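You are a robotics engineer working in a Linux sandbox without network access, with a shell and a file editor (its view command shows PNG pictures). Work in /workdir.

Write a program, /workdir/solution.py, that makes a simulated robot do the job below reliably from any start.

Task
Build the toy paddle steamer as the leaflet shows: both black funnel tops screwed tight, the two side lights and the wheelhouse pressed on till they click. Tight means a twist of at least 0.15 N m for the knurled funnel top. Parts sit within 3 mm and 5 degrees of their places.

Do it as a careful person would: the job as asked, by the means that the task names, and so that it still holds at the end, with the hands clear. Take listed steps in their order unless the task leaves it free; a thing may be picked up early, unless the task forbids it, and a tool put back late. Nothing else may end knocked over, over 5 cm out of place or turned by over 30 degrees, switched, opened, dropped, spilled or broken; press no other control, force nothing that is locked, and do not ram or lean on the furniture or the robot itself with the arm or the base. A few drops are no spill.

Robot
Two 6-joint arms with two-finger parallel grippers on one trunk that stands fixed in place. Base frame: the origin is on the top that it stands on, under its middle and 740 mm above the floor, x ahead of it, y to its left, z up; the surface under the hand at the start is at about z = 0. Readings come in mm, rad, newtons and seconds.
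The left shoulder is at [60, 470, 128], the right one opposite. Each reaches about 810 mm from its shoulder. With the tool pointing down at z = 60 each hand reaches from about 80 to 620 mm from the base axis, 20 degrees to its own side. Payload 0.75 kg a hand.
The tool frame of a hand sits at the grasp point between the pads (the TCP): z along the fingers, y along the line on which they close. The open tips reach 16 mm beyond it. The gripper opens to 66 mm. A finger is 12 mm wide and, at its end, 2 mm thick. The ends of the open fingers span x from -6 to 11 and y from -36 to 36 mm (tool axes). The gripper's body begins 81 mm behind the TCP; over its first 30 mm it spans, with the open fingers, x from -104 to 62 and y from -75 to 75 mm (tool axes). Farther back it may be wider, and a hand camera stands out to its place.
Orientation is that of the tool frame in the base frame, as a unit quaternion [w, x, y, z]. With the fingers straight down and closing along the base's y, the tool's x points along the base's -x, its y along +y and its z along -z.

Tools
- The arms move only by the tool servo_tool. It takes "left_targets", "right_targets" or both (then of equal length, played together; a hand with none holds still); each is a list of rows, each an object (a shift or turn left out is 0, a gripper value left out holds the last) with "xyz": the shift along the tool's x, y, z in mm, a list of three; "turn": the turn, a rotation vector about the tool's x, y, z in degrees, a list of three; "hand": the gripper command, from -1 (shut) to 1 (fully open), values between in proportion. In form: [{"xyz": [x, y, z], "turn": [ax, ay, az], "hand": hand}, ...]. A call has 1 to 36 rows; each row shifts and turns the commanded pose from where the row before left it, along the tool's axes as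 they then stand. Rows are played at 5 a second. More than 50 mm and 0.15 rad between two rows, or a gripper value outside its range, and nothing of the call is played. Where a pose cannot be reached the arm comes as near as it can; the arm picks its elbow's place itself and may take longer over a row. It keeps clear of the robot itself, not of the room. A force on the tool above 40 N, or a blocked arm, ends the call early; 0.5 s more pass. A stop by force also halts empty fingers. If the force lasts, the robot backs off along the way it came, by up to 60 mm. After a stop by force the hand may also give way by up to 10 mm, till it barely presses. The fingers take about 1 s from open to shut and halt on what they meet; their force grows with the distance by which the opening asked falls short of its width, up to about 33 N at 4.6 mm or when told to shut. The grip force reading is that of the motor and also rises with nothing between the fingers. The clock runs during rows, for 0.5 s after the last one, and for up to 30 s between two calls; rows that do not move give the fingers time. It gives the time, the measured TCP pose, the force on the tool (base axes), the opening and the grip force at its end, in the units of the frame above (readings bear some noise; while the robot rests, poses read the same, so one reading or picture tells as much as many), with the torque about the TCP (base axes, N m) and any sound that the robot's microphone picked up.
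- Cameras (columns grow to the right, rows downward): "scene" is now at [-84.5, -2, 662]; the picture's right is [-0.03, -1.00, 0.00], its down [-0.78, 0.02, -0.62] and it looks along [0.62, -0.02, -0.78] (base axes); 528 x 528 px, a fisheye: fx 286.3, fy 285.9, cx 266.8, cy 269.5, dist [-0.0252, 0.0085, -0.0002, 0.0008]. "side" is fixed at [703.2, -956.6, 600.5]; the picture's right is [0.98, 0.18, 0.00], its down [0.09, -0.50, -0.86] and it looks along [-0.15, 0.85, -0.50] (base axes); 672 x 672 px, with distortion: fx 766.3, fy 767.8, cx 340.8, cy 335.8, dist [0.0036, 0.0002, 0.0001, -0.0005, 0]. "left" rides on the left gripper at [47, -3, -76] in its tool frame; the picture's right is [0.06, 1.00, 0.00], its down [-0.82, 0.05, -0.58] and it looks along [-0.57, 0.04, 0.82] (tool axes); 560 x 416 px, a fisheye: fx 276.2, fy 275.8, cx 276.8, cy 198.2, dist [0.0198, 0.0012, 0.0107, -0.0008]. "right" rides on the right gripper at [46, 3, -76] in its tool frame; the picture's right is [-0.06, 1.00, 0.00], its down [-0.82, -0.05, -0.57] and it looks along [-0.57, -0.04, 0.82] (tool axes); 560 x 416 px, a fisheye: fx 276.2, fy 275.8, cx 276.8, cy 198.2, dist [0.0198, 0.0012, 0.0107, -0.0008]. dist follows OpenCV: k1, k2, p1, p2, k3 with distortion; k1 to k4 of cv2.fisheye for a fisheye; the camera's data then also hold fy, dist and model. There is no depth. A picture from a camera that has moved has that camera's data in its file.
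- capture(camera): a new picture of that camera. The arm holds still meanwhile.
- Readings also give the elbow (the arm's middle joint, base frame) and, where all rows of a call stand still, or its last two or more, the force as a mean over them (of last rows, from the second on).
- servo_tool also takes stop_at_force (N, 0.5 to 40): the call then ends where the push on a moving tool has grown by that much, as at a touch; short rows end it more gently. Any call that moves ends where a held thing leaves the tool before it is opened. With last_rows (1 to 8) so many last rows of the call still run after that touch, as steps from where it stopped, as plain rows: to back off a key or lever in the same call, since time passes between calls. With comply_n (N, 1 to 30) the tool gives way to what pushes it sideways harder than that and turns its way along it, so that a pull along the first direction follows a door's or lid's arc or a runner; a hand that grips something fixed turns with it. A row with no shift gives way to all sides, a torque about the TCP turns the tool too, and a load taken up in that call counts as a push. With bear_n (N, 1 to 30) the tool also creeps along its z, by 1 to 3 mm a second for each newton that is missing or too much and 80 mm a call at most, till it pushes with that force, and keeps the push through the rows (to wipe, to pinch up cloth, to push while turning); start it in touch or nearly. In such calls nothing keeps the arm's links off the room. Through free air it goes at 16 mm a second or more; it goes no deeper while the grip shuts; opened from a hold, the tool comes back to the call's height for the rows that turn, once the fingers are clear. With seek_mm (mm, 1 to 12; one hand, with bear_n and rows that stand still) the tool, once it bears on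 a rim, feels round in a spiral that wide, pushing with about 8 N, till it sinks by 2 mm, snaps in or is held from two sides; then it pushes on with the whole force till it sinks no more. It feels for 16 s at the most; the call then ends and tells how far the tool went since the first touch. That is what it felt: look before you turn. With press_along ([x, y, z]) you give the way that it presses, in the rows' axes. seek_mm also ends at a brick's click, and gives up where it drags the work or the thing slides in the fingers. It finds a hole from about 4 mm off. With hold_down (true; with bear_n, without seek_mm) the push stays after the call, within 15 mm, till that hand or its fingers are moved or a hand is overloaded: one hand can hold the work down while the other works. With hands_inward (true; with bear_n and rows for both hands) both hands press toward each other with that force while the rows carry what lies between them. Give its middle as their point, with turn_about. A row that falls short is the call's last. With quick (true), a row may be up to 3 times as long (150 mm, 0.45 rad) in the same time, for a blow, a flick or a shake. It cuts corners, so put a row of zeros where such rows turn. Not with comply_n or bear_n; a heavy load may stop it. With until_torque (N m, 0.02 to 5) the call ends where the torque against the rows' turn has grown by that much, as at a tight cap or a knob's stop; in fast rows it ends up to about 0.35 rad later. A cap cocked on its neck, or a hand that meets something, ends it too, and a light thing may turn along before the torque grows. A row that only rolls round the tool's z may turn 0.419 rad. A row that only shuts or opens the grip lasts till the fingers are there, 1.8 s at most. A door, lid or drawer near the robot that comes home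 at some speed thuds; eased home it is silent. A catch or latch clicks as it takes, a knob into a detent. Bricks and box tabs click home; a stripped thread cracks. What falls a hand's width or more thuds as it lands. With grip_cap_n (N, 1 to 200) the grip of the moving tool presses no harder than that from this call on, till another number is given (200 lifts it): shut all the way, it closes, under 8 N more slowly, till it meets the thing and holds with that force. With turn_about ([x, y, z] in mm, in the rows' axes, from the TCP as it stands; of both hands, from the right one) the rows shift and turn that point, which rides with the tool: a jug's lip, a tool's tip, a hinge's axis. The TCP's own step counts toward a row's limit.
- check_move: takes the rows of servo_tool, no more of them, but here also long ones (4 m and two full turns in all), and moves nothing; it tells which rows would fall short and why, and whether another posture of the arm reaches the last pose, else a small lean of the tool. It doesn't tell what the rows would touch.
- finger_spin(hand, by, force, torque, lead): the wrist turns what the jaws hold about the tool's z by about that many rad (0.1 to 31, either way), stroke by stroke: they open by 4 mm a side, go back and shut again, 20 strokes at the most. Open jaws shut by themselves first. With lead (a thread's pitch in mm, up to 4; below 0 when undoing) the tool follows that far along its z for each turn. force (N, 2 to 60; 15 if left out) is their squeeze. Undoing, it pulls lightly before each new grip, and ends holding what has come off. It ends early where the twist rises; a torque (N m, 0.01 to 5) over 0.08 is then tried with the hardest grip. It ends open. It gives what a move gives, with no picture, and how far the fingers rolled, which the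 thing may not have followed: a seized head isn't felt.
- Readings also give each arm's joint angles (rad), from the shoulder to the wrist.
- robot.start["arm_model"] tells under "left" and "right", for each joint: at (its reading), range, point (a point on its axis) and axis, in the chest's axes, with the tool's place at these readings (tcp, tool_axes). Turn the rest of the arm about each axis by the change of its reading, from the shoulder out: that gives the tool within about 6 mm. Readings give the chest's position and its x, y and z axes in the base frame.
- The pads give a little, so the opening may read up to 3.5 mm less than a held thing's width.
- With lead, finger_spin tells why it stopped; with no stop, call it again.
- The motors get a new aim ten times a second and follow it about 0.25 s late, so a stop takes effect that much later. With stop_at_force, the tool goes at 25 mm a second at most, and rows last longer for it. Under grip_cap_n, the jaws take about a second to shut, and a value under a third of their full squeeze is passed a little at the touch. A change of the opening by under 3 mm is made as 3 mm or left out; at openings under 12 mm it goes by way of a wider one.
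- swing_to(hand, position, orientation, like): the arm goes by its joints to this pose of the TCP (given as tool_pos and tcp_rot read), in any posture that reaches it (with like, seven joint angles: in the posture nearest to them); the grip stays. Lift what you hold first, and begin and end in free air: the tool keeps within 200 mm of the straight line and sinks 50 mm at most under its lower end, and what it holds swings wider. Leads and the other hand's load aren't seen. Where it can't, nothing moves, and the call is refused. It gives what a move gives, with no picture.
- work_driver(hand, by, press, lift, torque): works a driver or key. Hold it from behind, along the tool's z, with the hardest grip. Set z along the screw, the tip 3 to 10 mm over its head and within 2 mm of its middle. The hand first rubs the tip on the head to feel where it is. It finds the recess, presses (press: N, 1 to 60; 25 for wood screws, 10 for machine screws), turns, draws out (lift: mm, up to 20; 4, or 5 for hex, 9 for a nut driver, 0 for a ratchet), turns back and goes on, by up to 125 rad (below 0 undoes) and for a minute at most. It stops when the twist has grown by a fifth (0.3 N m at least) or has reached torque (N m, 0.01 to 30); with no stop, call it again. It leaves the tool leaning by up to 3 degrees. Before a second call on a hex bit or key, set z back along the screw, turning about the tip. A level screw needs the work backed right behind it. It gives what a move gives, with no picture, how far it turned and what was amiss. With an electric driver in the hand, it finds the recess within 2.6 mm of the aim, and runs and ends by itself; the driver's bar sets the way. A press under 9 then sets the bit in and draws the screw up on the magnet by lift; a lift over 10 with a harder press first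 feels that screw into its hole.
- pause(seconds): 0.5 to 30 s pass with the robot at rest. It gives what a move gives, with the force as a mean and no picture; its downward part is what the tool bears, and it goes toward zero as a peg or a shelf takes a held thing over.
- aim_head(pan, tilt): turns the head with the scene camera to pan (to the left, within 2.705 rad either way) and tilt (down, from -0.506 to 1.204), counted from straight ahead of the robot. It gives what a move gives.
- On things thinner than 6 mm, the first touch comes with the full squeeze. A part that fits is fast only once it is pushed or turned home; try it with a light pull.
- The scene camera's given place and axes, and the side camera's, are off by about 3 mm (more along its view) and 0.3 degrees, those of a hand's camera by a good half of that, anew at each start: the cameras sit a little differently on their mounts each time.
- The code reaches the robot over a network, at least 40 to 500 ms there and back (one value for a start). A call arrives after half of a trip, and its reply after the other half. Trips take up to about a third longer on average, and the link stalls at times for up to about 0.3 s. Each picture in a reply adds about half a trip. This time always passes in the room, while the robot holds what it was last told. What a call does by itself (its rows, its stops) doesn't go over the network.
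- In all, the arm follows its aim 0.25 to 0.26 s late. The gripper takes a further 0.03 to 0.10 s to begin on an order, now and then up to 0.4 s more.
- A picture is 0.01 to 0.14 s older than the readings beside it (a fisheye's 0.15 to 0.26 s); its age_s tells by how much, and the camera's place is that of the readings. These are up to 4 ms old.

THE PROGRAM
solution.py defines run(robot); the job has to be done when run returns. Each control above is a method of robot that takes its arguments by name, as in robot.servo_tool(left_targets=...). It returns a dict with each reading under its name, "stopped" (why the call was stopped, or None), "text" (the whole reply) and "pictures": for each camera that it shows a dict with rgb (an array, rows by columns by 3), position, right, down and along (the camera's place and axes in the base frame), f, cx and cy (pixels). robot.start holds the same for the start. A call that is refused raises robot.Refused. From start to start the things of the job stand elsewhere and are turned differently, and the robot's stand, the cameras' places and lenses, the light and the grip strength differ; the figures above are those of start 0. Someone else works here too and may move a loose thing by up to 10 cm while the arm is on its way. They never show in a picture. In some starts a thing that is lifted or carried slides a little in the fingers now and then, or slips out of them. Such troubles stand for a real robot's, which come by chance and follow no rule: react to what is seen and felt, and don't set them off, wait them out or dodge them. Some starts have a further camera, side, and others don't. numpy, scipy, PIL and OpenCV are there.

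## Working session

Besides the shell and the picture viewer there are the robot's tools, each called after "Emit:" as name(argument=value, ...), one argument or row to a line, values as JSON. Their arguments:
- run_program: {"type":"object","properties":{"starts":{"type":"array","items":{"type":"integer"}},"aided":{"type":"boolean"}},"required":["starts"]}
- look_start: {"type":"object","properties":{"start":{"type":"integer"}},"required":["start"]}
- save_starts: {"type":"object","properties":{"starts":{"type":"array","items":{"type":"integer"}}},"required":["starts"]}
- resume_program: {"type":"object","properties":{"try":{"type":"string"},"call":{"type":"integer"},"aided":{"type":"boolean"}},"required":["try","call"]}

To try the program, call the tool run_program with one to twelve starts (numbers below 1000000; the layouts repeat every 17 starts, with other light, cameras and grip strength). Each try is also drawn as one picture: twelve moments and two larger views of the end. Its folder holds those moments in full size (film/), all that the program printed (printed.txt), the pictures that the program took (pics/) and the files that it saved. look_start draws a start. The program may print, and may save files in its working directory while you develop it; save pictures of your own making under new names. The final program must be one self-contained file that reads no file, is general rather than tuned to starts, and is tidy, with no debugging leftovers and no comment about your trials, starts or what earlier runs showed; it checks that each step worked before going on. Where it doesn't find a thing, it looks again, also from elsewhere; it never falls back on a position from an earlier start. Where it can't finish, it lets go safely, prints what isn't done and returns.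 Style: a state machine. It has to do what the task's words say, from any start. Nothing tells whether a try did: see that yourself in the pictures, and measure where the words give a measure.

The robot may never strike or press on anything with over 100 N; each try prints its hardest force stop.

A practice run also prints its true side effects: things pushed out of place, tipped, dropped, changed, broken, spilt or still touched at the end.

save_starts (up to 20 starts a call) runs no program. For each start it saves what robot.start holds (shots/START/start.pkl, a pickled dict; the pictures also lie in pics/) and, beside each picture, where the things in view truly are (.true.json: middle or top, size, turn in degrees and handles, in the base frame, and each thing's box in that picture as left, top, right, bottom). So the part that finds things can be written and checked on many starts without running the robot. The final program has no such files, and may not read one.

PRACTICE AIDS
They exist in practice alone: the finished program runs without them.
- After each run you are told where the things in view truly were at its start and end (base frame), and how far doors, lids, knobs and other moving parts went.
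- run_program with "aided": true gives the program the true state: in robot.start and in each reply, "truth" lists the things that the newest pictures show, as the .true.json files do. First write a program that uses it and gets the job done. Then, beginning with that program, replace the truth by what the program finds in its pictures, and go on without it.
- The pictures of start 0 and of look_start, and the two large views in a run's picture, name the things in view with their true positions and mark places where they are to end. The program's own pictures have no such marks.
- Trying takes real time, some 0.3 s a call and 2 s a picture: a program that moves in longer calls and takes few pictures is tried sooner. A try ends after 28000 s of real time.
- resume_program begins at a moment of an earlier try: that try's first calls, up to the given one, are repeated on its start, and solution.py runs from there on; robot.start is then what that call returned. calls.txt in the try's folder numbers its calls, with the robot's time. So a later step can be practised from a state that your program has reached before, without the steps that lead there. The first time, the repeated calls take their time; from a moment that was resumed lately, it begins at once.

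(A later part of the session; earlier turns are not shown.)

```bash
cd /workdir/w; sed -n 1,60p ../runs/024_start22/dev.txt | cut -c1-200; ls -la x*.py; cat x6.py | head -70
```

```text
[155 0] TAKE green light try 2.0 h -29.4 [354.8 -66.8  88. ]
[156 280]     travel l 8 at [624. 117.  71.] q [-54  87  82  -8  92   8] off [1.6 1.4 5.2] bias [ 1  6 -1  1  0  2]
[158 281]   look v033 left captain:0.64 wheelho:0.58 greenli:0.78 smalltr:0.66
[159 283]     slide l by [  7.2  -9.7 -25.6] off [-0.8  0.1 -3.9] ang 11 F [-16.   10.2  -0.3]
[159 283]     settled 1.5 in 0 off [-0.8  0.1 -3.9] ang 11
[160 284]     slide l by [  8.1  -5.4 -11.7] off [ 0.4 -0.1 -2.4] ang 4 F [-17.   11.5   0.9]
[160 284]     settled 0.9 in 0 off [ 0.4 -0.1 -2.4] ang 4
[161 286]     fingers 0.0 -> 15.0
[161 286] brace -60.0 7.508672776418807 [486.2 105.   17.3] [ 0.4  0.5 -0.7]
[162 292]     travel r 26 at [489. 104.  51.] q [ 90 100  69   6  73  80] off [ 2.6 -0.7  3.6] bias [-1 -8  6  1 -2 -3]
[163 293]     slide r by [ -2.6   0.7 -25.6] off [ 1.5 -0.2 -0.1] ang 2 F [2.5 2.  3.4]
[163 293]     settled 1.5 in 1 off [ 1.5 -0.2 -0.1] ang 2
[165 294]   look v034 right aftfunn:0.63 mast:0.49 afttop:0.92 smalltr:0.47
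[166 296]     slide r by [-0.8 -0.3 -9.3] off [1.6 2.7 8.2] ang 19 F [4.1 5.9 7.7] touch
[167 298]     push 8 moved [ 0.   0.1 -0.2] F [-7.1 -8.  10.4]
[168 299]     push 16 moved [-0.2 -0.   0.1] F [12.4 16.8 17.9]
[169 300]     push 24 moved [-0.3 -0.2 -0.1] F [17.1 21.1 25.8]
[171 301] PEEK [640.5 101.2  24.1] {'left': array([-0.9,  0.3,  2.9]), 'right': array([16.1, 19.5, 25.9])} 14.9
[172 302]     push -3 moved [-0.1 -0.1  0.3] F [ 3.2 -1.8 -9.4]
[174 304] PEEK [640.3 101.1  24.5] {'left': array([ -0.4,  -0.5, -10.1]), 'right': array([ 3.4,  4.3, 25.6])} 14.9
[175 305]     push -6 moved [ 0.  -1.5  1.9] F [ 18.2 -11.6  -9. ]
[177 306] PEEK [640.3  99.3  26.2] {'left': array([ 16.3, -10.9,  -8.5]), 'right': array([ 5.2,  4.6, 26.6])} 14.9
[178 308]     push -9 moved [-0.2 -1.1  7. ] F [ 8.2 -5.3 -7.1]
[180 309] PEEK [640.3  95.6  30.8] {'left': array([ 21. , -12.8,  -9.6]), 'right': array([ 3.1,  3. , 26.6])} 14.8
[181 310]     push -12 moved [-0.3  0.4  4.2] F [-15.5   9.4 -15.8]
[183 311] PEEK [640.1  95.4  36.2] {'left': array([-13.2,   6.8, -14.3]), 'right': array([ 0.3,  0.1, 29.3])} 14.9
[184 313]     push -16 moved [ 0.4 -1.5  0.4] F [ 16.9 -10.  -16.2]
[186 314] PEEK [640.5  93.7  36.9] {'left': array([ 21.2, -13. , -16.4]), 'right': array([ 2. ,  1.3, 29.4])} 14.8
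[187 315]    !! servo_tool stopped in row 2 (left hand): the force on the tool passed its limit at 40 N (the readings are from after the stop); the commanded pose is now the measured one []
[188 316]     fix_aim
[188 316] SETBACK stopped in row 2 (left hand): the force on the tool passed its limit at 40 N (the readings are from after the stop); the commanded pose is now the measured one
[188 316] RECOVER green light try 2.0 h -25.6 [354.7 -66.8  88. ]
[189 318]     slide l by [-0. -0. 25.] off [-0.4  3.9 -7.8] ang 16 F [-1.8  2.  -8.6]
[191 319]   look v035 left captain:0.00! greenli:0.57 smalltr:0.25!
[192 323]    !! servo_tool stopped in row 11 (left hand): the force on the tool passed its limit at 40 N (the readings are from after the stop); the commanded pose is now the measured one []
[193 324]     fix_aim
[193 324] SETBACK stopped in row 11 (left hand): the force on the tool passed its limit at 40 N (the readings are from after the stop); the commanded pose is now the measured one
[193 324] RECOVER green light try 3.0 h 49.3 [354.7 -66.8  88. ]
[194 326]     slide l by [-0. -0. 25.] off [ 0.4  0.7 -1. ] ang 2 F [ 0.  -0.2 -7.7]
[196 327]   look v036 left greenli:0.69 wheelho:0.00! foretop:0.03! captain:0.00! liferin:0.00! sailor:0.00! smalltr:0.04! -['captain', 'fore top', 'life ring', 'wheelhouse']
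[197 331]     travel l 10 at [365. 476. 246.] q [  0 -20 173  -1 156   0] off [8.1 0.1 7.1] bias [-3 -5  8  1  1 -2]
[199 338]     fix_aim
[199 338]     travel r 23 at [ 343. -475.  223.] q [-16 -34 195  22 142 -20] off [-16.8  -1.4 -15.2] bias [  0 -11  12   1  -6  -1]
[202 340] INSERT green light try 4.0 h 193.3 [354.7 -66.5  88. ]
[202 340] SETBACK the part cannot be placed with this grip
[202 340] RECOVER green light try 4.0 h 193.3 [354.7 -66.5  88. ]
[203 343]     slide l by [-0. -0. 25.] off [-3.1  0.4 -3.6] ang 10 F [-5.4 -0.6 -8.9]
[205 344]   look v037 left greenli:0.62 mast:0.00! hull:0.52 aftfunn:0.00! forefun:0.35! smalltr:0.00!
[205 344] INSERT green light try 5.0 h 214.9 [354.7 -66.4  88. ]
[206 347]     travel r 2 at [ 358. -469.  237.] q [  0 -21 177   0 158   0] off [-4.2  0.9 -1.5] bias [ 0 -6  6 -1 -4 -1]
[208 352]     fix_aim
[208 352]     travel l 16 at [463.  37.  91.] q [ -81   91   58   -3  155 -244] off [68.2 42.8 16.1] bias [-4 -2 -1  1  2  0]
[210 353]   hunt hull False [354.7 -66.4   1.5]
[210 353]   look v038 left hull:0.01! mast:0.03! aftfunn:0.00! greenli:0.00! smalltr:0.03! -['aft funnel', 'mast']
[210 353] SETBACK the boat is not where it was
[210 353] RECOVER green light try 5.0 h 36.9 [354.7 -66.4  88. ]
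[211 361]     slide l by [-0. -0. 25.] off [ 1.6  0.9 -2.1] ang 8 F [-11.1  12.2  -4.3]
[213 363]   hunt hull False [354.7 -66.4   1.5]
[213 363]   look v039 left hull:0.01! greenli:0.02! forefun:0.00! smalltr:0.01!
[214 371]    !! servo_tool stopped in row 9 (left hand): the held thing left the tool; the commanded pose is now the measured one ['heard: thud']
-rw-r--r-- 1 agent agent 1143 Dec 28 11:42 x1.py
-rw-r--r-- 1 agent agent  627 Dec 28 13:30 x2.py
-rw-r--r-- 1 agent agent 2598 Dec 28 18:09 x3.py
-rw-r--r-- 1 agent agent  497 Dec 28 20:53 x4.py
-rw-r--r-- 1 agent agent 1905 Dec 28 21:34 x5.py
-rw-r--r-- 1 agent agent 1086 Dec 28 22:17 x6.py
-rw-r--r-- 1 agent agent  170 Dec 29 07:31 x7.py
-rw-r--r-- 1 agent agent 1749 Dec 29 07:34 x8.py
-rw-r--r-- 1 agent agent 2209 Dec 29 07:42 x9.py
-rw-r--r-- 1 agent agent  294 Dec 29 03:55 x_thumb.py
-rw-r--r-- 1 agent agent  156 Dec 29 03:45 x_thumb2.py
-rw-r--r-- 1 agent agent  376 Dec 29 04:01 x_thumb3.py
-rw-r--r-- 1 agent agent  239 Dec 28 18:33 xskip.py
def dev_run(job, state):
    drive, step, arm = job.drive, job.step, job.arm
    seat = job.world.seat(step)
    goal, _ = job.bring([(seat, UPRIGHT, 0)], step.slide + 14, step.care)
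    job.drop = 0; job.fit = inverse(seat) @ goal
    job.line_up(step.slide, (0, 0), 1)
    drive.slide(raised(arm.tool.pose(), 45 - job.height()), 3, free=False)
    for off in [(0, 0), (1.5, 0), (-1.5, 0), (0, 1.5), (0, -1.5), (1.5, 1.5), (-1.5, -1.5), (1.5, -1.5), (-1.5, 1.5)]:
        job.check_hold(0.3)
        target = pose((*off, 0)) @ job.tool_at(44)
        drive.slide(target); drive.settle(target, 0.6, job.part.local[:3, 3], 3)
        dlog("OFF", off, (job.part.pose() - job.world.seat(step))[:2, 3])
        drive.slide(raised(arm.tool.pose(), 35 - job.height()), 3, free=False)
        if job.height() > 38:
            drive.push(job.part.pose()[:3, 3], 5)
            if job.height() > 38: job.coax()
        dlog("RESULT", job.height(), (job.part.pose() - job.world.seat(step))[:2, 3])
        drive.slide(raised(arm.tool.pose(), 46 - job.height()), 3, free=False)
    print("done")
```

```bash
cd /workdir/src; cat a_math.py b_colour.py f_belief.py i_world.py
```

```text
from contextlib import suppress
from functools import partial

import cv2
import numpy as np
from scipy.sparse import coo_matrix
from scipy.sparse.csgraph import dijkstra
from scipy.spatial import ConvexHull
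from scipy.spatial.transform import Rotation


# ---------------------------------------------------------------------------
# Rigid motions (mm and rad; a pose is a 4 x 4 matrix, a twist is shift + turn)
# ---------------------------------------------------------------------------

rad = np.radians
UP = np.array([0.0, 0.0, 1.0])


def unit(v):
    return v / np.maximum(np.linalg.norm(v, axis=-1, keepdims=True), 1e-12)


def norm(v):
    return float(np.linalg.norm(v))


def wrap(angle):
    return (angle + np.pi) % (2 * np.pi) - np.pi


def heading(v):
    return np.arctan2(v[..., 1], v[..., 0])


def between(a, b):
    """The angle between unit vectors."""
    return np.arccos(np.clip((a * b).sum(-1), -1, 1))


def rot(vector):
    return Rotation.from_rotvec(np.reshape(vector, (-1, 3))).as_matrix().reshape(np.shape(vector) + (3,))


def rotvec(matrix):
    return Rotation.from_matrix(matrix).as_rotvec()


def pose(place=(0, 0, 0), axes=None):
    place = np.asarray(place, float)
    T = np.zeros(place.shape[:-1] + (4, 4))
    T[..., :3, :3] = np.eye(3) if axes is None else axes
    T[..., :3, 3] = place
    T[..., 3, 3] = 1
    return T


def turn(axis, angle):
    """The pose (or poses) turned about axis 0, 1 or 2."""
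    T = pose(np.zeros(np.shape(angle) + (3,)))
    i, j = (axis + 1) % 3, (axis + 2) % 3
    T[..., i, i] = T[..., j, j] = np.cos(angle)
    T[..., j, i], T[..., i, j] = np.sin(angle), -np.sin(angle)
    return T


def inverse(T):
    axes = np.swapaxes(T[..., :3, :3], -1, -2)
    return pose(-(axes @ T[..., :3, 3:])[..., 0], axes)


def apply(T, points):
    return np.asarray(points, float) @ np.swapaxes(T[..., :3, :3], -1, -2) + (
        T[:3, 3] if T.ndim == 2 else T[..., None, :3, 3])


def raised(T, height):
    return pose(np.multiply.outer(height, UP)) @ T


def backed(T, distance):
    """A tool pose drawn back along its fingers."""
    return T @ pose(np.multiply.outer(distance, -UP))


def nudged(T, twist):
    """T shifted, and turned about its own origin, in its parent's axes."""
    return pose(T[:3, 3] + twist[..., :3], rot(twist[..., 3:]) @ T[:3, :3])


def difference(A, B):
    """The twist that nudges B into A."""
    return np.r_[A[:3, 3] - B[:3, 3], rotvec(A[:3, :3] @ B[:3, :3].T)]


def twist_map(origin, axes=np.eye(3)):
    """Takes a twist about origin, given in axes, to one about the base origin."""
    M = np.zeros((6, 6))
    M[:3, :3] = M[3:, 3:] = axes
    M[:3, 3:] = np.cross(origin, axes.T).T
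    return M


def aligned(T, axis, direction):
    """T turned the short way until one of its axes has the direction."""
    swing = unit(np.cross(T[:3, axis], direction)) * between(T[:3, axis], direction)
    return nudged(T, np.r_[0, 0, 0, swing])


def spread(length, spacing):
    """Evenly spaced fractions of a length."""
    count = max(1, int(length / spacing + 0.37))
    return (np.arange(count) + 0.5) / count


def grid(*values):
    """All combinations of the values, as one flat array for each."""
    return [v.ravel() for v in np.meshgrid(*values, indexing="ij")]


# ---------------------------------------------------------------------------
# Colours and pictures
# ---------------------------------------------------------------------------

(ANY, HOLE, UNSEEN, WOOD, TEAL, BLUE, RED, YELLOW, TAN, GREEN, ORANGE,
 WHITE, GREY, PALE, STEEL, BLACK, SKIN, GLOSSY_BLACK, GLARING_YELLOW, SHADOW) = range(20)

# For each paint: hue and its leeway (degrees), saturation range, brightness range.
PAINTS = {
    WOOD: (28, 5, 0.30, 0.70, 0.15, 0.85),
    TEAL: (189, 7, 0.20, 0.70, 0.08, 1.00),
    BLUE: (220, 7, 0.30, 1.00, 0.09, 1.00),
    RED: (1, 6, 0.45, 1.00, 0.12, 1.00),
    YELLOW: (44, 8, 0.58, 1.00, 0.15, 1.00),
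    TAN: (40, 4, 0.33, 0.62, 0.45, 1.00),
    GREEN: (130, 16, 0.33, 1.00, 0.09, 1.00),
    ORANGE: (24, 5, 0.70, 1.00, 0.50, 1.00),
    WHITE: (0, 180, 0.00, 0.18, 0.35, 1.00),
    GREY: (0, 180, 0.00, 0.28, 0.10, 0.60),
    PALE: (0, 180, 0.00, 0.25, 0.15, 1.00),
    STEEL: (0, 180, 0.00, 0.35, 0.08, 1.00),
    BLACK: (0, 180, 0.00, 1.00, 0.00, 0.24),
    SKIN: (26, 8, 0.25, 0.60, 0.22, 1.00),
    GLOSSY_BLACK: (0, 180, 0.00, 0.10, 0.00, 0.58),
    GLARING_YELLOW: (52, 6, 0.33, 1.00, 0.30, 1.00),
    SHADOW: (0, 180, 0.00, 1.00, 0.00, 0.00),
}
USUAL_COLOURS = {WOOD: (0.562, 0.41, 0.275), TEAL: (0.414, 0.60, 0.63)}
TABLE_DEPTH, TABLE_HALF_WIDTH = 700, 780


def on_table(points, margin=0.0):
    x, y = points[..., 0], points[..., 1]
    return (x > margin) & (x < TABLE_DEPTH - margin) & (np.abs(y) < TABLE_HALF_WIDTH - margin)


def camera_pose(data):
    u, _, vt = np.linalg.svd(np.array([data["right"], data["down"], data["along"]], float).T)
    return pose(data["position"], u @ vt)


def paint_matches(rgb, paints, shade=1.0):
    """How well each pixel fits each of the paints, from 0 to 1; shade lets them be darker."""
    hue, saturation, value = cv2.split(cv2.cvtColor(rgb, cv2.COLOR_RGB2HSV))
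    grain = 0.012 / (value + 0.01)
    hue_blur, saturation_blur = 2 + 60 * grain / (saturation + 0.05), 0.06 + grain
    match = np.zeros((SHADOW + 1,) + hue.shape, np.float32)
    for paint in paints:
        middle, leeway, pale, vivid, dark, bright = PAINTS[paint]
        off = (np.maximum(180 - np.abs(np.abs(hue - middle) - 180) - leeway, 0) / hue_blur) ** 2
        off += (np.maximum(np.maximum(pale - saturation, saturation - vivid), 0) / saturation_blur) ** 2
        off += (np.maximum(shade * dark - value, 0) / (0.2 * shade * dark + 0.001)) ** 2
        if bright < 1:
            off += (np.maximum(value - bright, 0) / 0.07) ** 2
        match[paint] = np.exp(-0.5 * np.minimum(off, 30))
    match[GLOSSY_BLACK] = np.maximum(match[GLOSSY_BLACK], match[BLACK])
    match[YELLOW] = np.maximum(match[YELLOW], match[GLARING_YELLOW])
    return match


class Picture:
    """One picture, with its lens and with how well each pixel matches each paint."""

    def __init__(self, data):
        self.raw = cv2.GaussianBlur(data["rgb"].astype(np.float32) / 255, (0, 0), 0.6)
        self.height, self.width = self.raw.shape[:2]
        self.focal = np.array([data["f"], data.get("fy", data["f"])])
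        self.centre = np.array([data["cx"], data["cy"]])
        self.dist = np.array(data["dist"], float)
        self.read_pose = camera_pose(data)
        self.rgb = self.match = None

    def cast(self, camera, gain, placed):
        """The gain that gives table and trays their usual colours, and its weight.

        The placed shapes are left out, and so are deep shadows; wood's glare misleads.
        """
        u, v = grid(np.arange(4, self.width, 6), np.arange(4, self.height, 6))
        rays = self.rays(np.c_[u, v]) @ camera[:3, :3].T
        floor = camera[:3, 3] - rays * (camera[2, 3] / np.minimum(rays[:, 2:], -1e-6))
        lit = np.abs(self.raw[v, u].max(1) - 0.62) < 0.36
        samples = self.raw[v, u][on_table(floor, 20) & lit & (Hits(placed, camera[:3, 3], rays).body < 0)]
        weight = 0.001
        for _ in range(3 if len(samples) else 0):
            match = paint_matches(samples[None] * np.float32(gain), USUAL_COLOURS)[:, 0]
            wood, teal = (np.log(usual / (samples[match[paint] > 0.2] + 0.005)) for paint, usual in USUAL_COLOURS.items())
            teal = teal[teal[:, 1] < np.log(gain[1]) + 0.6]
            both = np.vstack([wood, teal])
            if len(both) > 150:
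                tint, weight = (teal, 1) if len(teal) > 80 else (both, 0.1)
                gain = np.exp(np.median(tint - tint[:, 1:2], 0) + np.median(both[:, 1]))
        return gain, weight

    def balance(self, gain):
        self.rgb = self.raw * np.float32(gain)
        self.match = paint_matches(self.rgb, PAINTS, 0.55)

    def regions(self, paint):
        """The rows and columns of each region that has a paint; tan is also told from wood that looks like it."""
        match = paint_matches(self.rgb, [paint, WOOD])
        for least in [np.maximum(match[WOOD], 0.5)] * (paint == TAN) + [0.5]:
            mask = cv2.morphologyEx(np.uint8(match[paint] > least), cv2.MORPH_OPEN, np.ones((2, 2), np.uint8))
            if paint == TEAL:
                mask = cv2.morphologyEx(mask, cv2.MORPH_CLOSE, np.ones((15, 15), np.uint8))
            _, labels, stats, _ = cv2.connectedComponentsWithStats(mask)
            for label in np.argsort(-stats[1:, 4])[:25] + 1:
                if stats[label, 4] >= 12:
                    yield np.nonzero(labels == label)

    def bend(self, angle):
        square = angle * angle
        k = self.dist
        return angle * (1 + square * (k[0] + square * (k[1] + square * (k[2] + square * k[3]))))

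    def project(self, points):
        """Pixels of points given in the camera's frame."""
        radius = np.maximum(np.hypot(points[..., 0], points[..., 1]), 1e-9)
        scale = self.bend(np.minimum(np.arctan2(radius, points[..., 2]), 1.6)) / radius
        return points[..., :2] * scale[..., None] * self.focal + self.centre

    def rays(self, pixels):
        """Unit rays through pixels, in the camera's frame."""
        flat = (np.asarray(pixels, float) - self.centre) / self.focal
        bent = np.maximum(np.linalg.norm(flat, axis=-1, keepdims=True), 1e-9)
        angles = np.linspace(0, 1.6, 400)
        angle = np.interp(bent, self.bend(angles), angles)
        return np.concatenate([flat / bent * np.sin(angle), np.cos(angle)], -1)

    def inside(self, pixels, margin=4):
        u, v = pixels[..., 0], pixels[..., 1]
        return ((u > margin) & (v > margin) & (u < self.width - 1 - margin) & (v < self.height - 1 - margin)
                & (np.linalg.norm((pixels - self.centre) / self.focal, axis=-1) < 1.05))

    def matches(self, paint, pixels):
        u = np.clip(np.rint(pixels[..., 0]).astype(int), 0, self.width - 1)
        v = np.clip(np.rint(pixels[..., 1]).astype(int), 0, self.height - 1)
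        return self.match[paint, v, u]

    def colours(self, pixels):
        pixels = pixels.astype(np.float32)
        return cv2.remap(self.rgb, pixels[..., 0], pixels[..., 1], cv2.INTER_CUBIC, borderMode=cv2.BORDER_REPLICATE)


# ---------------------------------------------------------------------------
# Belief: one Kalman filter over the arms' errors, the cameras and all things
# ---------------------------------------------------------------------------

class Belief:
    """The joint uncertainty of all frames; each frame keeps its own best guess."""

    def __init__(self):
        self.frames = []
        self.cov = np.zeros((0, 0))

    def enrol(self, frame):
        self.frames.append(frame)
        self.cov = np.pad(self.cov, (0, 6))
        return slice(len(self.cov) - 6, len(self.cov))

    def relative(self, thing, camera):
        """How the errors move a thing, about its own origin, in a camera's axes."""
        about = twist_map(thing.pose()[:3, 3], camera.pose()[:3, :3])
        return np.linalg.solve(about, thing.slope() - camera.slope())

    def learn(self, slope, noise, weight, pull):
        """Takes in a measurement of slope @ errors, given as information matrix and vector.

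        A large correction leaves a little doubt behind, as the slopes hold only nearby.
        """
        shared = self.cov @ slope.T
        gain = shared @ np.linalg.inv(np.eye(len(slope)) + weight @ (slope @ shared + noise))
        self.cov -= gain @ weight @ shared.T
        self.cov = (self.cov + self.cov.T) / 2
        change = gain @ pull
        self.cov += np.diag((0.06 * change) ** 2)
        for frame in self.frames:
            frame.nudge(change[frame.span])


class Frame:
    """An uncertain pose, relative to a parent frame or to the robot's base."""

    lenience = 0.0

    def __init__(self, belief, parent=None, local=np.eye(4), sigma=0.0):
        self.belief, self.span = belief, belief.enrol(self)
        self.put(parent, local, sigma)

    def put(self, parent, local, sigma, axes=np.eye(3)):
        self.parent, self.local = parent, local
        self.belief.cov[self.span] = self.belief.cov[:, self.span] = 0
        self.loosen(sigma, axes)

    def loosen(self, sigma, axes=np.eye(3)):
        root = twist_map(np.zeros(3), axes) * sigma
        self.belief.cov[self.span, self.span] += root @ root.T

    def pose(self):
        return self.local if self.parent is None else self.parent.pose() @ self.local

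    def rides_on(self, other):
        return self.parent is not None and (self.parent is other or self.parent.rides_on(other))

    def slope(self):
        """How the errors move this frame, as a twist about the base origin."""
        above = np.eye(4) if self.parent is None else self.parent.pose()
        slope = np.zeros((6, len(self.belief.cov))) if self.parent is None else self.parent.slope()
        slope[:, self.span] = self.own_slope(above)
        return slope

    def own_slope(self, above):
        return twist_map(apply(above, self.local[:3, 3]), above[:3, :3])

    def nudge(self, change):
        self.local = nudged(self.local, change)


class Thing(Frame):
    def __init__(self, belief, name, kind):
        super().__init__(belief)
        self.name, self.kind = name, kind
        self.found, self.handled, self.trust = False, False, 0.0

    def placed(self):
        return self.kind.shape, self.pose()

    def jolt(self):
        """How far a knock may shift it: on its floor, on the boat, or between the fingers."""
        if self.parent is None:
            return resting_sigmas(self.kind, self.local, 4) / (1, 1, 1, 1, 1, 3)
        return sigmas(2, 0.05) if isinstance(self.parent, Thing) else sigmas((3, 0.2, 3), (0.03, 0.2, 0.03))


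def sigmas(shift, angle):
    return np.r_[np.broadcast_to(shift, 3), np.broadcast_to(angle, 3)].astype(float)


def resting_sigmas(kind, T, shift):
    """How far a thing at rest may be from a guess; plates may lie across ribs and rims, and a dropped thing may lean."""
    if min(abs(between(T[:3, 2], UP) - between(rest[:3, 2], UP)) for rest in kind.rests) > 0.15:
        return sigmas(shift, 0.1)
    yaw = 0.001 if kind.round and abs(T[2, 2]) > 0.7 else 0.12 if kind.large else 0.3
    if kind in PLATES:
        return sigmas((shift, shift, 5), (0.06, 0.06, yaw))
    if kind.round:
        return sigmas((shift, shift, 0.6), (0.02, 0.02, yaw))
    return sigmas((shift, shift, 0.3), (0.003, 0.003, yaw))


# ---------------------------------------------------------------------------
# The world as the robot knows it
# ---------------------------------------------------------------------------

class World:
    def __init__(self, start):
        self.belief = Belief()
        self.arms = [Arm(self.belief, name, start) for name in ("left", "right")]
        self.head = Frame(self.belief, sigma=sigmas(3.5, 0.006))
        self.things = {name: Thing(self.belief, name, kind) for name, kind in THINGS.items()}
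        self.hull = self.things["hull"]
        self.gains = {}

    def other(self, arm):
        return self.arms[self.arms[0] is arm]

    def known(self, *left_out):
        return [thing for thing in self.things.values()
                if thing.found and thing not in left_out and (self.hull.found or not thing.rides_on(self.hull))]

    def family(self, thing):
        """A thing and all that rides on it."""
        return [thing] + [other for other in self.things.values() if other.found and other.rides_on(thing)]

    def body(self, thing):
        return [(member.kind.shape, inverse(thing.pose()) @ member.pose()) for member in self.family(thing)]

    def placed(self, *left_out):
        return [thing.placed() for thing in self.known(*left_out)]

    def seat(self, step):
        """Where a step's part belongs, even if the part that carries it is not on the boat yet."""
        base = self.things[step.base]
        if base is self.hull or base.rides_on(self.hull):
            return base.pose() @ step.seat
        return self.seat(next(earlier for earlier in STEPS if earlier.part == step.base)) @ step.seat

    def seated(self, step):
        """Whether a step's part is where it belongs."""
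        thing, seat = self.things[step.part], self.seat(step)
        twist = difference(thing.pose(), seat)
        axis = min(between(thing.pose()[:3, 2], (seat @ same)[:3, 2]) for same in thing.kind.same)
        return norm(twist[:3]) < 2.5 and (axis if thing.kind.round else norm(twist[3:])) < 0.07

    def likely_place(self, thing):
        """Where a thing was last, or else the middle of the tray for things of its size."""
        if thing.pose()[:3, 3].any():
            return np.r_[apply(thing.pose(), thing.kind.shape.centre)[:2], 15]
        tray = self.things["big tray" if thing.kind.large or thing.kind in (BOILER, WHEEL) else "small tray"]
        return np.r_[tray.pose()[:2, 3], 15] if tray.found and thing is not self.hull else np.array([500.0, 0, 15])

    def arm_shapes(self):
        return [pair for arm in self.arms for pair in arm.placed()]

    def floor(self, place):
        """The height of the table, tray or boat on which something at this place would lie."""
        trays = [thing.placed() for thing in self.known() if thing.kind in TRAYS]
        boat = [thing.placed() for thing in self.known() if thing in self.family(self.hull)]
        rays = unit(np.array([(x, y, -1000.0) for x in (-7, 0, 7) for y in (-7, 0, 7)]))
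        tray, boat = (1000 - np.minimum(Hits(below, np.r_[place[:2], 1000], rays).depth, 1000) for below in (trays, boat))
        return np.median(np.maximum(np.minimum(tray, TRAY_FLOOR), boat))

    def doubt_trays(self):
        """Allows for a shove that the trays may have had."""
        for thing in self.known():
            if thing.kind in TRAYS:
                thing.loosen(sigmas((4, 4, 0), (0, 0, 0.02)))

    def tray_wall_under(self, thing):
        """The tray whose wall a round thing stands astride of, if any."""
        T = thing.pose()
        for tray in self.known() if thing.kind.round and T[2, 2] > 0.9 and T[2, 3] < 9 else ():
            beyond = np.abs(apply(inverse(tray.pose()), T[:3, 3])) - tray.kind.shape.high
            if tray.kind in TRAYS and -6.5 < beyond[:2].max() < 3.5:
                return tray
        return None

    def view(self, name, data):
        """Takes in a picture from the head's camera or a hand's."""
        picture = Picture(data)
        arm = next((arm for arm in self.arms if arm.name == name), None)
        if arm:
            arm.note_pose(picture.read_pose @ inverse(arm.mount))
            camera = arm.camera
        else:
            camera = self.head
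            camera.put(None, picture.read_pose, sigmas(3.5, 0.006))
        gain, weight = self.gains.get(name, (np.ones(3), 0))
        placed = [thing.placed() for thing in self.known() if thing.kind not in TRAYS] + self.arm_shapes()
        new_gain, new_weight = picture.cast(camera.pose(), gain, placed)
        self.gains[name] = gain + (new_gain - gain) * new_weight / (weight + new_weight), min(weight + new_weight, 8)
        picture.balance(self.gains[name][0])
        view = View(self, camera, picture)
        if arm and not arm.calibrated and arm.width > FULL_OPENING - 0.5:
            view.calibrate(arm)
        return view
```

```bash
cd /workdir/src; cat j_plan.py h_tumble.py
```

```text
# ---------------------------------------------------------------------------
# Planning: postures, paths, grips and places to set things down
# ---------------------------------------------------------------------------

HAND_RADII = BALLS[:, 3] + np.interp(-BALLS[:, 2], (-5, 80), (0, 4))
BODY_RADII = np.r_[HAND_RADII, LINK_RADII]
PARKED = solve(pose((300, 0, 110)) @ DOWN)
LIFT, DRAW_IN = np.array([0, -1, 0, 0, 1, 0]), np.array([0, -1, 1, 0, 0, 0])
ASCENTS, DETOURS = (0, 35, 70, 110, 160), np.array([(0, 0), (0.15, 0), (0, 0.35), (0.2, 0.5), (0.4, 0.8)])
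SPARE_TO_TAKE, SPARE_TO_LEAVE = 10.0, 8.0
WORST_COST, RESTAGING_COST, SHUNNING_COST, BRUSHING_COST = 9.0, 3.5, 6.0, 100.0
RUN_UP, RAKES = 8.0, (25.0, 45.0, 70.0)


def opened(width, spare):
    return np.minimum(width + spare, FULL_OPENING)


def awkwardness(arm, q, care=0):
    """How little the arm likes these postures; infinite where it cannot take them.

    Work that needs care is best done upright, with no load on the soft roll joint of the forearm.
    """
    lean = np.arccos(np.clip(-chain(q + arm.joints.offset)[6][..., 2, 2], -1, 1))
    cost = ((np.maximum(0.8 - q[..., 2], 0) / 0.25) ** 2 + (0.6 + care) * q[..., 3] ** 2 + (q[..., 5] / 3) ** 2
            + (np.maximum(0.7 - q[..., 4], 0) / 0.3) ** 2 + (np.maximum(q[..., 4] - 1.9, 0) / 0.15) ** 2
            + (np.maximum(np.abs(q[..., 5]) - 2.6, 0) / 0.2) ** 2 + (1.8 + care / 2) * lean ** 2
            + (np.maximum(220 - wrist_reach(q), 0) / 35) ** 2)
    return np.where(arm.leeway(q) > 0, cost, np.inf)


def crowding(gap):
    """The cost of the gaps that the balls of a hand leave; no move is planned that would brush against something."""
    graze = np.maximum(0.8 - gap.min(-1), 0)
    cost = np.minimum(0.25 * np.exp(-np.maximum(gap, 0) / 2.5).sum(-1), 4) + 3 * graze + BRUSHING_COST * (graze > 2)
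    return np.where(graze < 4.5, cost, np.inf)


def densely(corners, spacing=7.0):
    """Postures along straight lines between the corners, about so many mm apart."""
    legs = [np.linspace(a, b, 2 + int(norm((b - a) * (600, 600, 400, 250, 250, 120)) / spacing))[1:]
            for a, b in zip(corners, corners[1:])]
    return np.vstack([corners[0]] + legs)


def ascent(arm, q, height):
    """Postures that raise the tool straight up, and lean it outward where the arm would not reach."""
    T = arm.frames(q)[2]
    axis = unit(np.cross(T[:3, 3] - arm.shoulder[:3, 3], UP))
    heights, leans = np.meshgrid(np.linspace(0, height, 1 + int(np.ceil(height / 15))), np.arange(0, 1, 0.02), indexing="ij")
    options = arm.angles(nudged(T, np.concatenate([heights[..., None] * UP, leans[..., None] * axis], -1)))
    able = options[..., 2] > min(0.7, q[2]) - 0.01
    postures = options[np.arange(len(options)), able.argmax(1)]
    return np.vstack([q, postures[(arm.leeway(postures) > 0) & able.any(1)]])


class Carry:
    """How to take a thing.

    If it cannot go straight to its seat, stops lists where it could be set down, each with the cost from there on.
    """

    def __init__(self, arm, thing, costs, onward, stops=()):
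        total = costs + onward
        same, number = np.unravel_index(total.argmin(), total.shape)
        self.arm, self.thing, self.stops, self.cost = arm, thing, stops, total.min()
        self.spin, self.width = thing.kind.same[same], thing.kind.widths[number]
        self.grip = self.spin @ thing.kind.grips[number]


class Planner:
    """Chooses the cheapest moves.

    It shuns tool poses at which a grip has failed; when restless, it also blurs the costs to find other moves.
    """

    def __init__(self, world):
        self.world = world
        self.shunned, self.restless, self.random = [], 0, np.random.default_rng(0)

    def balls(self, arm, q, opening):
        return np.concatenate([apply(arm.frames(q)[2], hand_centres(opening)), arm.link_centres(q)], -2)

    def gaps(self, centres, radii, placed, most=12.0):
        return np.minimum(gaps(placed, centres, radii, most), centres[..., 2] - radii)

    def rate(self, arm, stages, widths, spare, placed, care=0):
        """The cost of each of many moves through the stages; they grip at the first, and look from the last."""
        q = arm.angles(np.array(stages))
        cost = awkwardness(arm, q, care).max(0)
        able = cost < WORST_COST
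        q, widths = q[:, able], np.broadcast_to(widths, cost.shape)[able]
        closing = [self.balls(arm, q[:1], opened(widths, share * spare)) for share in (0, 0.5)]
        centres = np.concatenate([self.balls(arm, q, opened(widths, spare))] + closing)
        cost[able] += crowding(self.gaps(centres, BODY_RADII, placed).min(0))
        for T in self.shunned:
            unlike = np.abs(inverse(T) @ stages[0] - np.eye(4))
            cost += SHUNNING_COST * (unlike[..., 2, 2] < 0.04) * (unlike[..., 0, 1] < 0.2) * (unlike[..., :3, 3].max(-1) < 10)
        sight = apply(stages[-1][able], np.linspace(arm.mount[:3, 3], TIP, 10)[:-1])
        cost[able] += 0.2 * (12 - np.maximum(gaps(placed, sight, 0, 12.0).min(-1), 0))
        return np.where(able, cost + self.restless * self.random.random(cost.shape) ** 0.3, np.inf)

    def rate_visits(self, arm, thing, tools, widths, spare, rise, care):
        """The cost of backing off from each tool pose, and of rising from it."""
        stages = [tools, backed(tools, 20), backed(tools, thing.kind.hover), raised(tools, rise / 2), raised(tools, rise)]
        return self.rate(arm, stages, widths, spare, self.world.placed(thing), care)

    def grip_costs(self, arm, thing, T, spare, rise, care=0, tilt=np.eye(4)):
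        """The costs of a thing's grips when it is at a pose, for each of its poses that look the same."""
        kind = thing.kind
        own = gaps([(kind.shape, np.eye(4))], apply(kind.grips, hand_centres(opened(kind.widths, spare))), HAND_RADII)
        tools = (T @ kind.same @ tilt)[:, None] @ kind.grips
        costs = self.rate_visits(arm, thing, tools, kind.widths, spare, rise, care)
        return costs + np.where(own.min(1) > 1, kind.dislikes / 2, np.inf)

    def rise(self, thing):
        """How far a thing has to be lifted to be clear of whatever it lies in."""
        heights = np.arange(0, 150, 5.0)
        points = apply(raised(thing.pose(), heights), thing.kind.probes)
        near = gaps(self.world.placed(thing), points, 0).min(1) < 9
        return max(25.0, heights[near].max(initial=0) + 5)

    def seat_costs(self, arm, step):
        """The least cost of seating a step's part, for each of its grips."""
        thing, seat = self.world.things[step.part], self.world.seat(step)
        costs = np.min([self.grip_costs(arm, thing, raised(seat, drop), SPARE_TO_LEAVE, step.slide + 12 - drop, step.care).min(0)
                        + drop / 8 for drop in {0, step.drop / 2, step.drop}], 0)
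        return np.where((thing.kind.grips[:, 2, 2] < -0.999) | (step.fastening != SCREWED), costs, np.inf)

    def stops(self, thing):
        """Poses in which a thing could be set down for a new grip, near either arm and between them.

        They keep well within the table, which is at least as wide as the arms' feet are apart.
        """
        x, y = grid(np.arange(330, 620, 20), np.arange(-520, 521, 20))
        reach = np.array([np.hypot(x - arm.shoulder[0, 3], y - arm.shoulder[1, 3]) for arm in self.world.arms])
        way = np.hypot(x - thing.pose()[0, 3], y - thing.pose()[1, 3])
        found = []
        for rest in thing.kind.rests:
            for yaw in [0] if thing.kind.round and rest[2, 2] > 0.5 else rad(np.arange(0, 360, 45)):
                poses = pose(np.c_[x, y, 0 * x]) @ turn(2, yaw) @ rest
                probes = thing.kind.probes[::1 + len(thing.kind.probes) // 25]
                room = gaps(self.world.placed(thing), apply(poses, probes), 0, 60.0).min(1)
                for unhandy in (*np.abs(reach - 400), reach.max(0)):
                    cost = np.where(room > 20, 0.3 * unhandy + 0.05 * way - room, np.inf)
                    found += [poses[cost.argmin()]] * bool(cost.min() < np.inf)
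        return found

    def carry(self, step):
        """The first leg of the cheapest way to bring a step's part to its seat; None if there is none."""
        arms, thing = self.world.arms, self.world.things[step.part]
        here = [self.grip_costs(arm, thing, thing.pose(), SPARE_TO_TAKE, self.rise(thing)) for arm in arms]
        seat = np.array([self.seat_costs(arm, step) for arm in arms])
        options = [Carry(arm, thing, here[n], seat[n]) for n, arm in enumerate(arms)]
        awkward = min(option.cost for option in options) > RESTAGING_COST + 1 and seat.min() < BRUSHING_COST
        stops = self.stops(thing) if awkward and thing.kind is not MAST and thing.parent is None else []
        if stops:
            leaving = np.array([[np.min([self.grip_costs(arm, thing, stop, SPARE_TO_LEAVE, 25, 0, tilt).min(0) + cost
                                         for tilt, cost in thing.kind.landings(stop)], 0) for arm in arms] for stop in stops])
            taking = np.array([[self.grip_costs(arm, thing, stop, SPARE_TO_TAKE, 25).min(0) for arm in arms] for stop in stops])
            onward = (taking + seat).min((1, 2))
            onward = np.minimum(onward, ((taking[:, None] + leaving).min((2, 3)) + onward).min(1) + RESTAGING_COST)
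            options += [Carry(arm, thing, here[n], (leaving[:, n] + onward[:, None]).min(0) + RESTAGING_COST,
                              list(zip(stops, np.minimum(onward, BRUSHING_COST)))) for n, arm in enumerate(arms)]
        best = min(options, key=lambda option: option.cost)
        return best if best.cost < BRUSHING_COST else None

    def raking(self, thing):
        """An arm, a tool pose from which its shut fingertips sweep a thing to where it can be gripped, and the sweep."""
        arms, placed = self.world.arms, self.world.placed(thing)
        points, middle = (apply(thing.pose(), own) for own in (thing.kind.probes, thing.kind.shape.centre))
        swing, lean, bite = grid(rad([-30, 0, 30]), rad(np.arange(0, 56, 9)), (4, 8, 12))
        best = BRUSHING_COST, None, None, None
        for bearing, length in zip(*grid(rad(np.arange(0, 360, 20)), RAKES)):
            way = turn(2, bearing)[:3, 0]
            room = gaps(placed, apply(pose(np.outer(np.linspace(5, length, 8), way) + 2 * UP), points), 0).min(1)
            if room.min() < -1:
                continue
            swept = pose(length * way) @ thing.pose()
            grip = min(self.grip_costs(arm, thing, swept, SPARE_TO_TAKE, 25).min() for arm in arms)
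            behind = ((middle - points) @ way).max() + RUN_UP
            tips = middle - behind * way + np.outer(points[:, 2].max() - middle[2] - bite, UP)
            for arm in arms:
                out = middle - arm.shoulder[:3, 3]
                starts = pose(tips) @ turn(2, heading(out) + swing) @ turn(1, -lean) @ DOWN @ pose(-TIP - (4, 0, 0))
                sweep = [pose(far * way - 1.5 * UP) @ starts for far in np.r_[0:18:3, np.linspace(18, RUN_UP + length, 4)]]
                cost = self.rate(arm, [starts, raised(starts, 35)], 0, 0, self.world.placed()) + self.rate(arm, sweep, 0, 0, placed)
                cost += min(grip, 20) + 2 * way @ unit(out) - room[-1] / 6 + length / 25 - bite / 3
                if cost.min() < best[0]:
                    best = cost.min(), arm, starts[cost.argmin()], (RUN_UP + length) * way
        return best[1:]

    def placings(self, arm, goals, rise, care):
        """Of goals for the held thing, each a pose, a tilt from it and a cost, the few that suit the hand best."""
        thing = arm.held
        options = [(T @ same, tilt, cost) for T, tilt, cost in goals for same in thing.kind.same]
        poses, tilts, costs = map(np.array, zip(*options))
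        costs = costs + self.rate_visits(arm, thing, poses @ tilts @ inverse(thing.local), arm.width, SPARE_TO_LEAVE, rise, care)
        return [(poses[k], tilts[k]) for k in np.argsort(costs)[:6] if costs[k] < np.inf]

    def viewpoint(self, point, distance, tried=(), arms=None):
        """An arm and a tool pose for a clear look at a point, unlike the camera places already tried."""
        best = np.inf, None, None
        placed = self.world.placed()
        for arm in arms or self.world.arms:
            swing, lean, far = grid(rad(np.arange(-60, 61, 20)), rad(np.arange(0, 56, 9)), distance * np.array([1, 1.3]))
            azimuth = heading(point - arm.shoulder[:3, 3]) + swing
            tools = backed(pose(point) @ turn(2, azimuth) @ turn(1, -lean) @ DOWN, far)
            q = arm.angles(tools)
            eyes = (tools @ arm.camera.local)[:, :3, 3]
            cost = awkwardness(arm, q) + far / distance + np.where(eyes[:, 0] > 150, 0, np.inf)
            cost += np.where(self.gaps(self.balls(arm, q, FULL_OPENING), BODY_RADII, placed, 25.0).min(1) > 20, 0, np.inf)
            for eye in tried:
                cost += 4 * np.exp(-(np.linalg.norm(eyes - eye, axis=1) / 70) ** 2)
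            for k in np.flatnonzero(cost < np.inf):
                sight = point - eyes[k]
                cost[k] += 3 * (Hits(placed, eyes[k], unit(sight)[None]).depth[0] < norm(sight) - 40)
            if cost.min() < best[0]:
                best = cost.min(), arm, tools[cost.argmin()]
        return best[1:]

    def peek(self, arm, over):
        """A tool pose near one over the boat, from which the held part hides less of the boat."""
        world, thing = self.world, arm.held
        shift, spin = grid(np.arange(-80, 81, 20.0), np.arange(-0.9, 1, 0.3))
        twists = np.c_[np.outer(shift, world.hull.pose()[:3, 1]), np.outer(spin, UP)]
        stages = [nudged(over, share * twists) for share in (0.5, 1)]
        placed = world.placed(thing)
        cost = 0.3 * self.rate(arm, stages, arm.width, 0, placed) + np.abs(shift) / 150 + np.abs(spin) / 3
        room = gaps(placed, apply(np.array(stages) @ thing.local, thing.kind.probes), 0).min((0, 2))
        points = apply(inverse(stages[-1] @ arm.mount) @ world.hull.pose(), HULL.probes)
        rays = unit(points).reshape(-1, 3)
        near = [(shape, inverse(arm.camera.pose()) @ T) for shape, T in [thing.placed()] + arm.placed()[-2:]]
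        shown = (Hits(near, np.zeros(3), rays).body < 0) & (rays[:, 2] > 0.7) & (np.abs(rays[:, 1]) < 0.62)
        worth = (shown.reshape(len(shift), -1) / (points ** 2).sum(2)).sum(1)
        return stages[-1][np.where(room > 6, cost - np.log(worth + 1e-6), np.inf).argmin()]

    def path(self, arm, goal, opening):
        """Postures, one for each row, that take an arm and its load to a goal; slow where it is tight."""
        world = self.world
        load = [arm.held] if arm.held else []
        placed = world.placed(*load) + world.other(arm).placed()
        floor = 40 if world.things["mast"].found else 100
        radii = np.r_[BODY_RADII, np.full(sum(len(thing.kind.probes) for thing in load), 2.0)]
        lowest = np.where(radii > 30, 0, radii + floor)
        best = -np.inf, None
        for up, down, detour in sorted(zip(*grid(ASCENTS, ASCENTS, range(len(DETOURS)))), key=lambda k: np.dot(k, (1, 1, 60))):
            up, down = (densely(ascent(arm, q, height)) for q, height in ((arm.q, up), (goal, down)))
            aside = np.clip(np.array([up[-1], down[-1]]) + DETOURS[detour] @ [LIFT, DRAW_IN], LOWEST - 0.05, HIGHEST)
            q = np.vstack([up, densely([up[-1], *aside, down[-1]]), down[::-1]])
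            if wrist_reach(q).min() < min(100, *wrist_reach(q[[0, -1]])):
                continue
            tools = arm.frames(q)[2]
            centres = np.concatenate([self.balls(arm, q, opening)]
                                     + [apply(tools @ thing.local, thing.kind.probes) for thing in load], 1)
            clear = gaps(placed, centres, radii, 60.0).min(1)
            gap = np.minimum(clear, (centres[..., 2] - lowest).min(1))
            steps = np.linalg.norm(np.diff(centres, axis=0), axis=2).max(1)
            way = np.r_[0, np.cumsum(steps)]
            needed = np.minimum(18, np.minimum(gap[0] + 0.15 * way, gap[-1] + 0.15 * (way[-1] - way)) - 2.5)
            upright = np.r_[:len(up), -len(down):0]
            needed[upright] = np.minimum(needed[upright], 4)
            margin = (gap - needed).min()
            if margin > best[0] and clear.min() > min(3, clear[0], clear[-1]) - 2.5:
                best = margin, q, tools, steps / (9 + 0.6 * np.maximum(gap[1:], 0))
            if best[0] >= 0:
                break
        if best[0] < -12:
            return None
        _, q, tools, rows = best
        turns = np.linalg.norm(rotvec(tools[1:, :3, :3] @ np.swapaxes(tools[:-1, :3, :3], 1, 2)), axis=1)
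        clock = np.r_[0, np.cumsum(np.maximum(rows, turns / 0.125) + 1e-6)]
        ticks = np.linspace(0, clock[-1], 2 + int(clock[-1]))[1:]
        return np.array([np.interp(ticks, clock, angles) for angles in q.T]).T


# ---------------------------------------------------------------------------
# Rummaging: finding a dropped part that leans or lies anyhow, from several views
# ---------------------------------------------------------------------------

FLIPS = np.array([np.eye(4), turn(0, np.pi), turn(1, np.pi), turn(2, np.pi)])


def skin(shape, random):
    """Points just under a shape's surface, counted from its centre, the side from which each shows, and its paint."""
    aloft, rows = 2000 * UP, []
    for side in unit(random.standard_normal((200, 3))):
        rays = unit(random.uniform(shape.low, shape.high, (8, 3)) - shape.centre - 1000 * side)
        hits = Hits([(shape, pose(aloft - shape.centre))], aloft + 1000 * side, rays)
        for k in np.flatnonzero((hits.body == 0) & (hits.paint > UNSEEN))[:1]:
            rows.append(np.r_[1000 * side + (hits.depth[k] + 1) * rays[k], side, hits.paint[k]])
    rows = np.array(rows)
    return rows[:, :3], rows[:, 3:6], rows[:, 6].astype(int)


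class Clue:
    """What speaks for each paint in a view: much where something else should show, less where it is expected anyway."""

    def __init__(self, view, thing):
        picture = self.picture = view.picture
        self.camera = view.camera.pose()
        pixels = np.stack(np.meshgrid(np.arange(0, picture.width, 2), np.arange(0, picture.height, 2)), -1)
        hits = Hits(view.around(thing), self.camera[:3, 3], picture.rays(pixels.reshape(-1, 2)) @ self.camera[:3, :3].T)
        self.depth, paint = hits.depth.reshape(pixels.shape[:2]), hits.paint.reshape(pixels.shape[:2])
        expected = np.where(paint > UNSEEN, picture.matches(paint, pixels), 0.8)
        lit = np.clip(picture.rgb[::2, ::2].max(2) / 0.12 - 0.6, thing.kind is TOP, 1)
        self.worth = (picture.match[:, ::2, ::2] * (2 - expected) - 1) * lit * picture.inside(pixels) * (paint != UNSEEN)

    def places(self, paints, random):
        """Points at which a thing with these paints may be."""
        odd = (self.worth[paints].max(0) > 0.5) & (self.depth < 500)
        cells = np.argwhere(cv2.erode(np.uint8(odd), np.ones((2, 2), np.uint8)))
        v, u = random.choice(cells, 2000 * (len(cells) > 0)).T
        rays = self.picture.rays(2 * np.c_[u, v]) @ self.camera[:3, :3].T
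        return self.camera[:3, 3] + rays * (self.depth[v, u] - random.uniform(5, 100, len(u)))[:, None]

    def weigh(self, poses, points, sides, paints):
        """How much speaks for a skin's being at each of these poses."""
        poses = inverse(self.camera) @ poses
        seen_at = apply(poses, points)
        facing = np.clip(-2 * (unit(seen_at) * (sides @ np.swapaxes(poses[:, :3, :3], 1, 2))).sum(2), 0.1, 1)
        cells = np.clip(np.rint(self.picture.project(seen_at) / 2), 0, np.array(self.depth.shape[::-1]) - 1)
        u, v = np.moveaxis(cells.astype(int), -1, 0)
        shown = np.linalg.norm(seen_at, axis=-1) < self.depth[v, u] + 3
        return (facing * shown * self.worth[paints, v, u]).sum(1) / facing.sum(1)


def rummage(view, thing, clues):
    """Narrows a cloud of poses down to the one that the clues speak for, and adopts it if it also fits the last view.

    A dropped thing is outside all others, but touches one.
    """
    random, shape = np.random.default_rng(0), thing.kind.shape
    points, sides, paints = skin(shape, random)
    places = np.vstack([clue.places(list(thing.kind.patches), random) for clue in clues])
    if not len(places):
        return
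    poses = pose(places, Rotation.random(len(places), random).as_matrix())
    for reach in 0.8 ** np.arange(12):
        worth = np.mean([clue.weigh(poses, points, sides, paints) for clue in clues], 0)
        kept = np.argsort(-worth)[:300]
        room = np.minimum(gaps(view.world.placed(), apply(poses[kept], points), 0), apply(poses[kept], points)[..., 2])
        worth = worth[kept] + np.minimum(room, 0).mean(1) / 2 - np.maximum(room.min(1) - 5, 0) / 50
        best = poses[kept[np.argsort(-worth)[:40]]]
        steps = random.standard_normal((30, 6)) * reach * sigmas(2 + 0.12 * shape.radius, 0.4)
        poses = np.concatenate([best] + [nudged(T, random.permuted(steps, axis=0)) for T in best])
    fits = [view.try_pose(thing, T, 3) for T in best[0] @ FLIPS @ pose(-shape.centre)]
    fit = max(fits, key=lambda fit: fit.score * (thing.kind.round or fit.pose()[2, 2] > -0.3))
    if worth.max() > 0.4 and fit.good and fit.score > 0.5 and view.fits_in(thing, fit.pose()):
        view.adopt(thing, fit.pose())
        thing.trust = fit.score
```

```bash
cd /workdir/w; for d in ../runs/040_*; do echo -n "$(basename $d) "; awk '/\] [A-Z_]+ /{if($3 ~ /^[A-Z_]+$/ && $3!="FLIPPED" && $3!="SETBACK"){st=$3" "$4" "$5}} /heard/{sub(/.*heard/,""); printf "[%s%s] ", st, $0}' $d/dev.txt | sed "s/ try//g; s/']//g" | cut -c1-330; echo; done; grep -h -B3 "RELEASE .* top" ../runs/040_start8[5-7]/dev.txt | grep -v "RELEASE\|--" | cut -c1-120 | head -12
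```

```text
040_start101 [PRESS green light: snap] [PRESS red light: snap] [PRESS wheelhouse: snap] 

040_start85 [PRESS green light: snap] [PRESS red light: snap] [PRESS wheelhouse: snap] 

040_start86 [PRESS green light: snap] [PRESS red light: snap] [PRESS wheelhouse: snap] 

040_start87 [PRESS green light: snap] [PRESS red light: snap] [THUMB wheelhouse: snap] 

040_start88 [PRESS green light: snap] [PRESS red light: snap] [PRESS wheelhouse: snap] 

040_start89 [PRESS green light: snap] [PRESS red light: snap] [PRESS wheelhouse: snap] 

040_start91 [PRESS green light: snap] [PRESS red light: snap] [PRESS wheelhouse: snap] 

040_start92 [THUMB green light: snap] [PRESS red light: snap] [PRESS wheelhouse: snap] 

040_start93 [PRESS green light: snap] [PRESS red light: snap] [PRESS wheelhouse: snap] 

040_start94 [PRESS green light: snap] [PRESS red light: snap] [PRESS wheelhouse: snap] 

040_start96 [PRESS green light: snap] [PRESS red light: snap] [PRESS wheelhouse: snap] 

040_start98 [PRESS green light: snap] [PRESS red light: snap] [PRESS wheelhouse: snap] 

[584 891]     push 10 moved [-0. -0. -0.] F [ 0.  0. 15.]
[585 892]     roll 0.03 -> 0.21 q6 -0.35 w 27.8 base 0.11 [ 1.2 -1.8 15.8] [256.3 344.6 139.4]
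[586 893]     roll 0.03 -> 0.23 q6 -0.33 w 27.8 base 0.11 [ 1.9 -1.7 15.5] [256.7 344.9 139.2]
[719 1053]     push 10 moved [-0.  0. -0.] F [ 4.2 -0.2 14.4]
[720 1054]     roll 0.03 -> 0.20 q6 -0.12 w 27.0 base 0.11 [ 4.6 -3.  14.6] [302.8 367.3 140. ]
[721 1055]     roll 0.03 -> 0.27 q6 -0.10 w 27.0 base 0.11 [ 2.3 -1.6 14.9] [302.8 367.4 140. ]
[633 984]     roll 0.03 -> 0.11 q6 -0.36 w 27.8 base 0.11 [ 1.1  0.4 16.1] [259.4 338.8 138.3]
[634 985]     roll 0.03 -> 0.16 q6 -0.32 w 27.8 base 0.11 [ 2.5 -2.  17.9] [259.4 338.9 138.3]
[635 986]     roll 0.03 -> 0.23 q6 -0.31 w 27.8 base 0.11 [-1.5  0.5 16. ] [259.4 338.9 138.3]
[765 1137]     roll 0.03 -> 0.20 q6 -0.07 w 27.2 base 0.11 [ 1.1 -2.  14.1] [296.1 369.  138.4]
[766 1138]     roll 0.03 -> 0.20 q6 -0.04 w 27.2 base 0.11 [-0.1 -2.  14. ] [296.1 368.8 138.3]
[767 1138]     roll 0.03 -> 0.23 q6 -0.01 w 27.2 base 0.11 [ 1.3 -1.2 13.4] [296.1 368.8 138.2]
```

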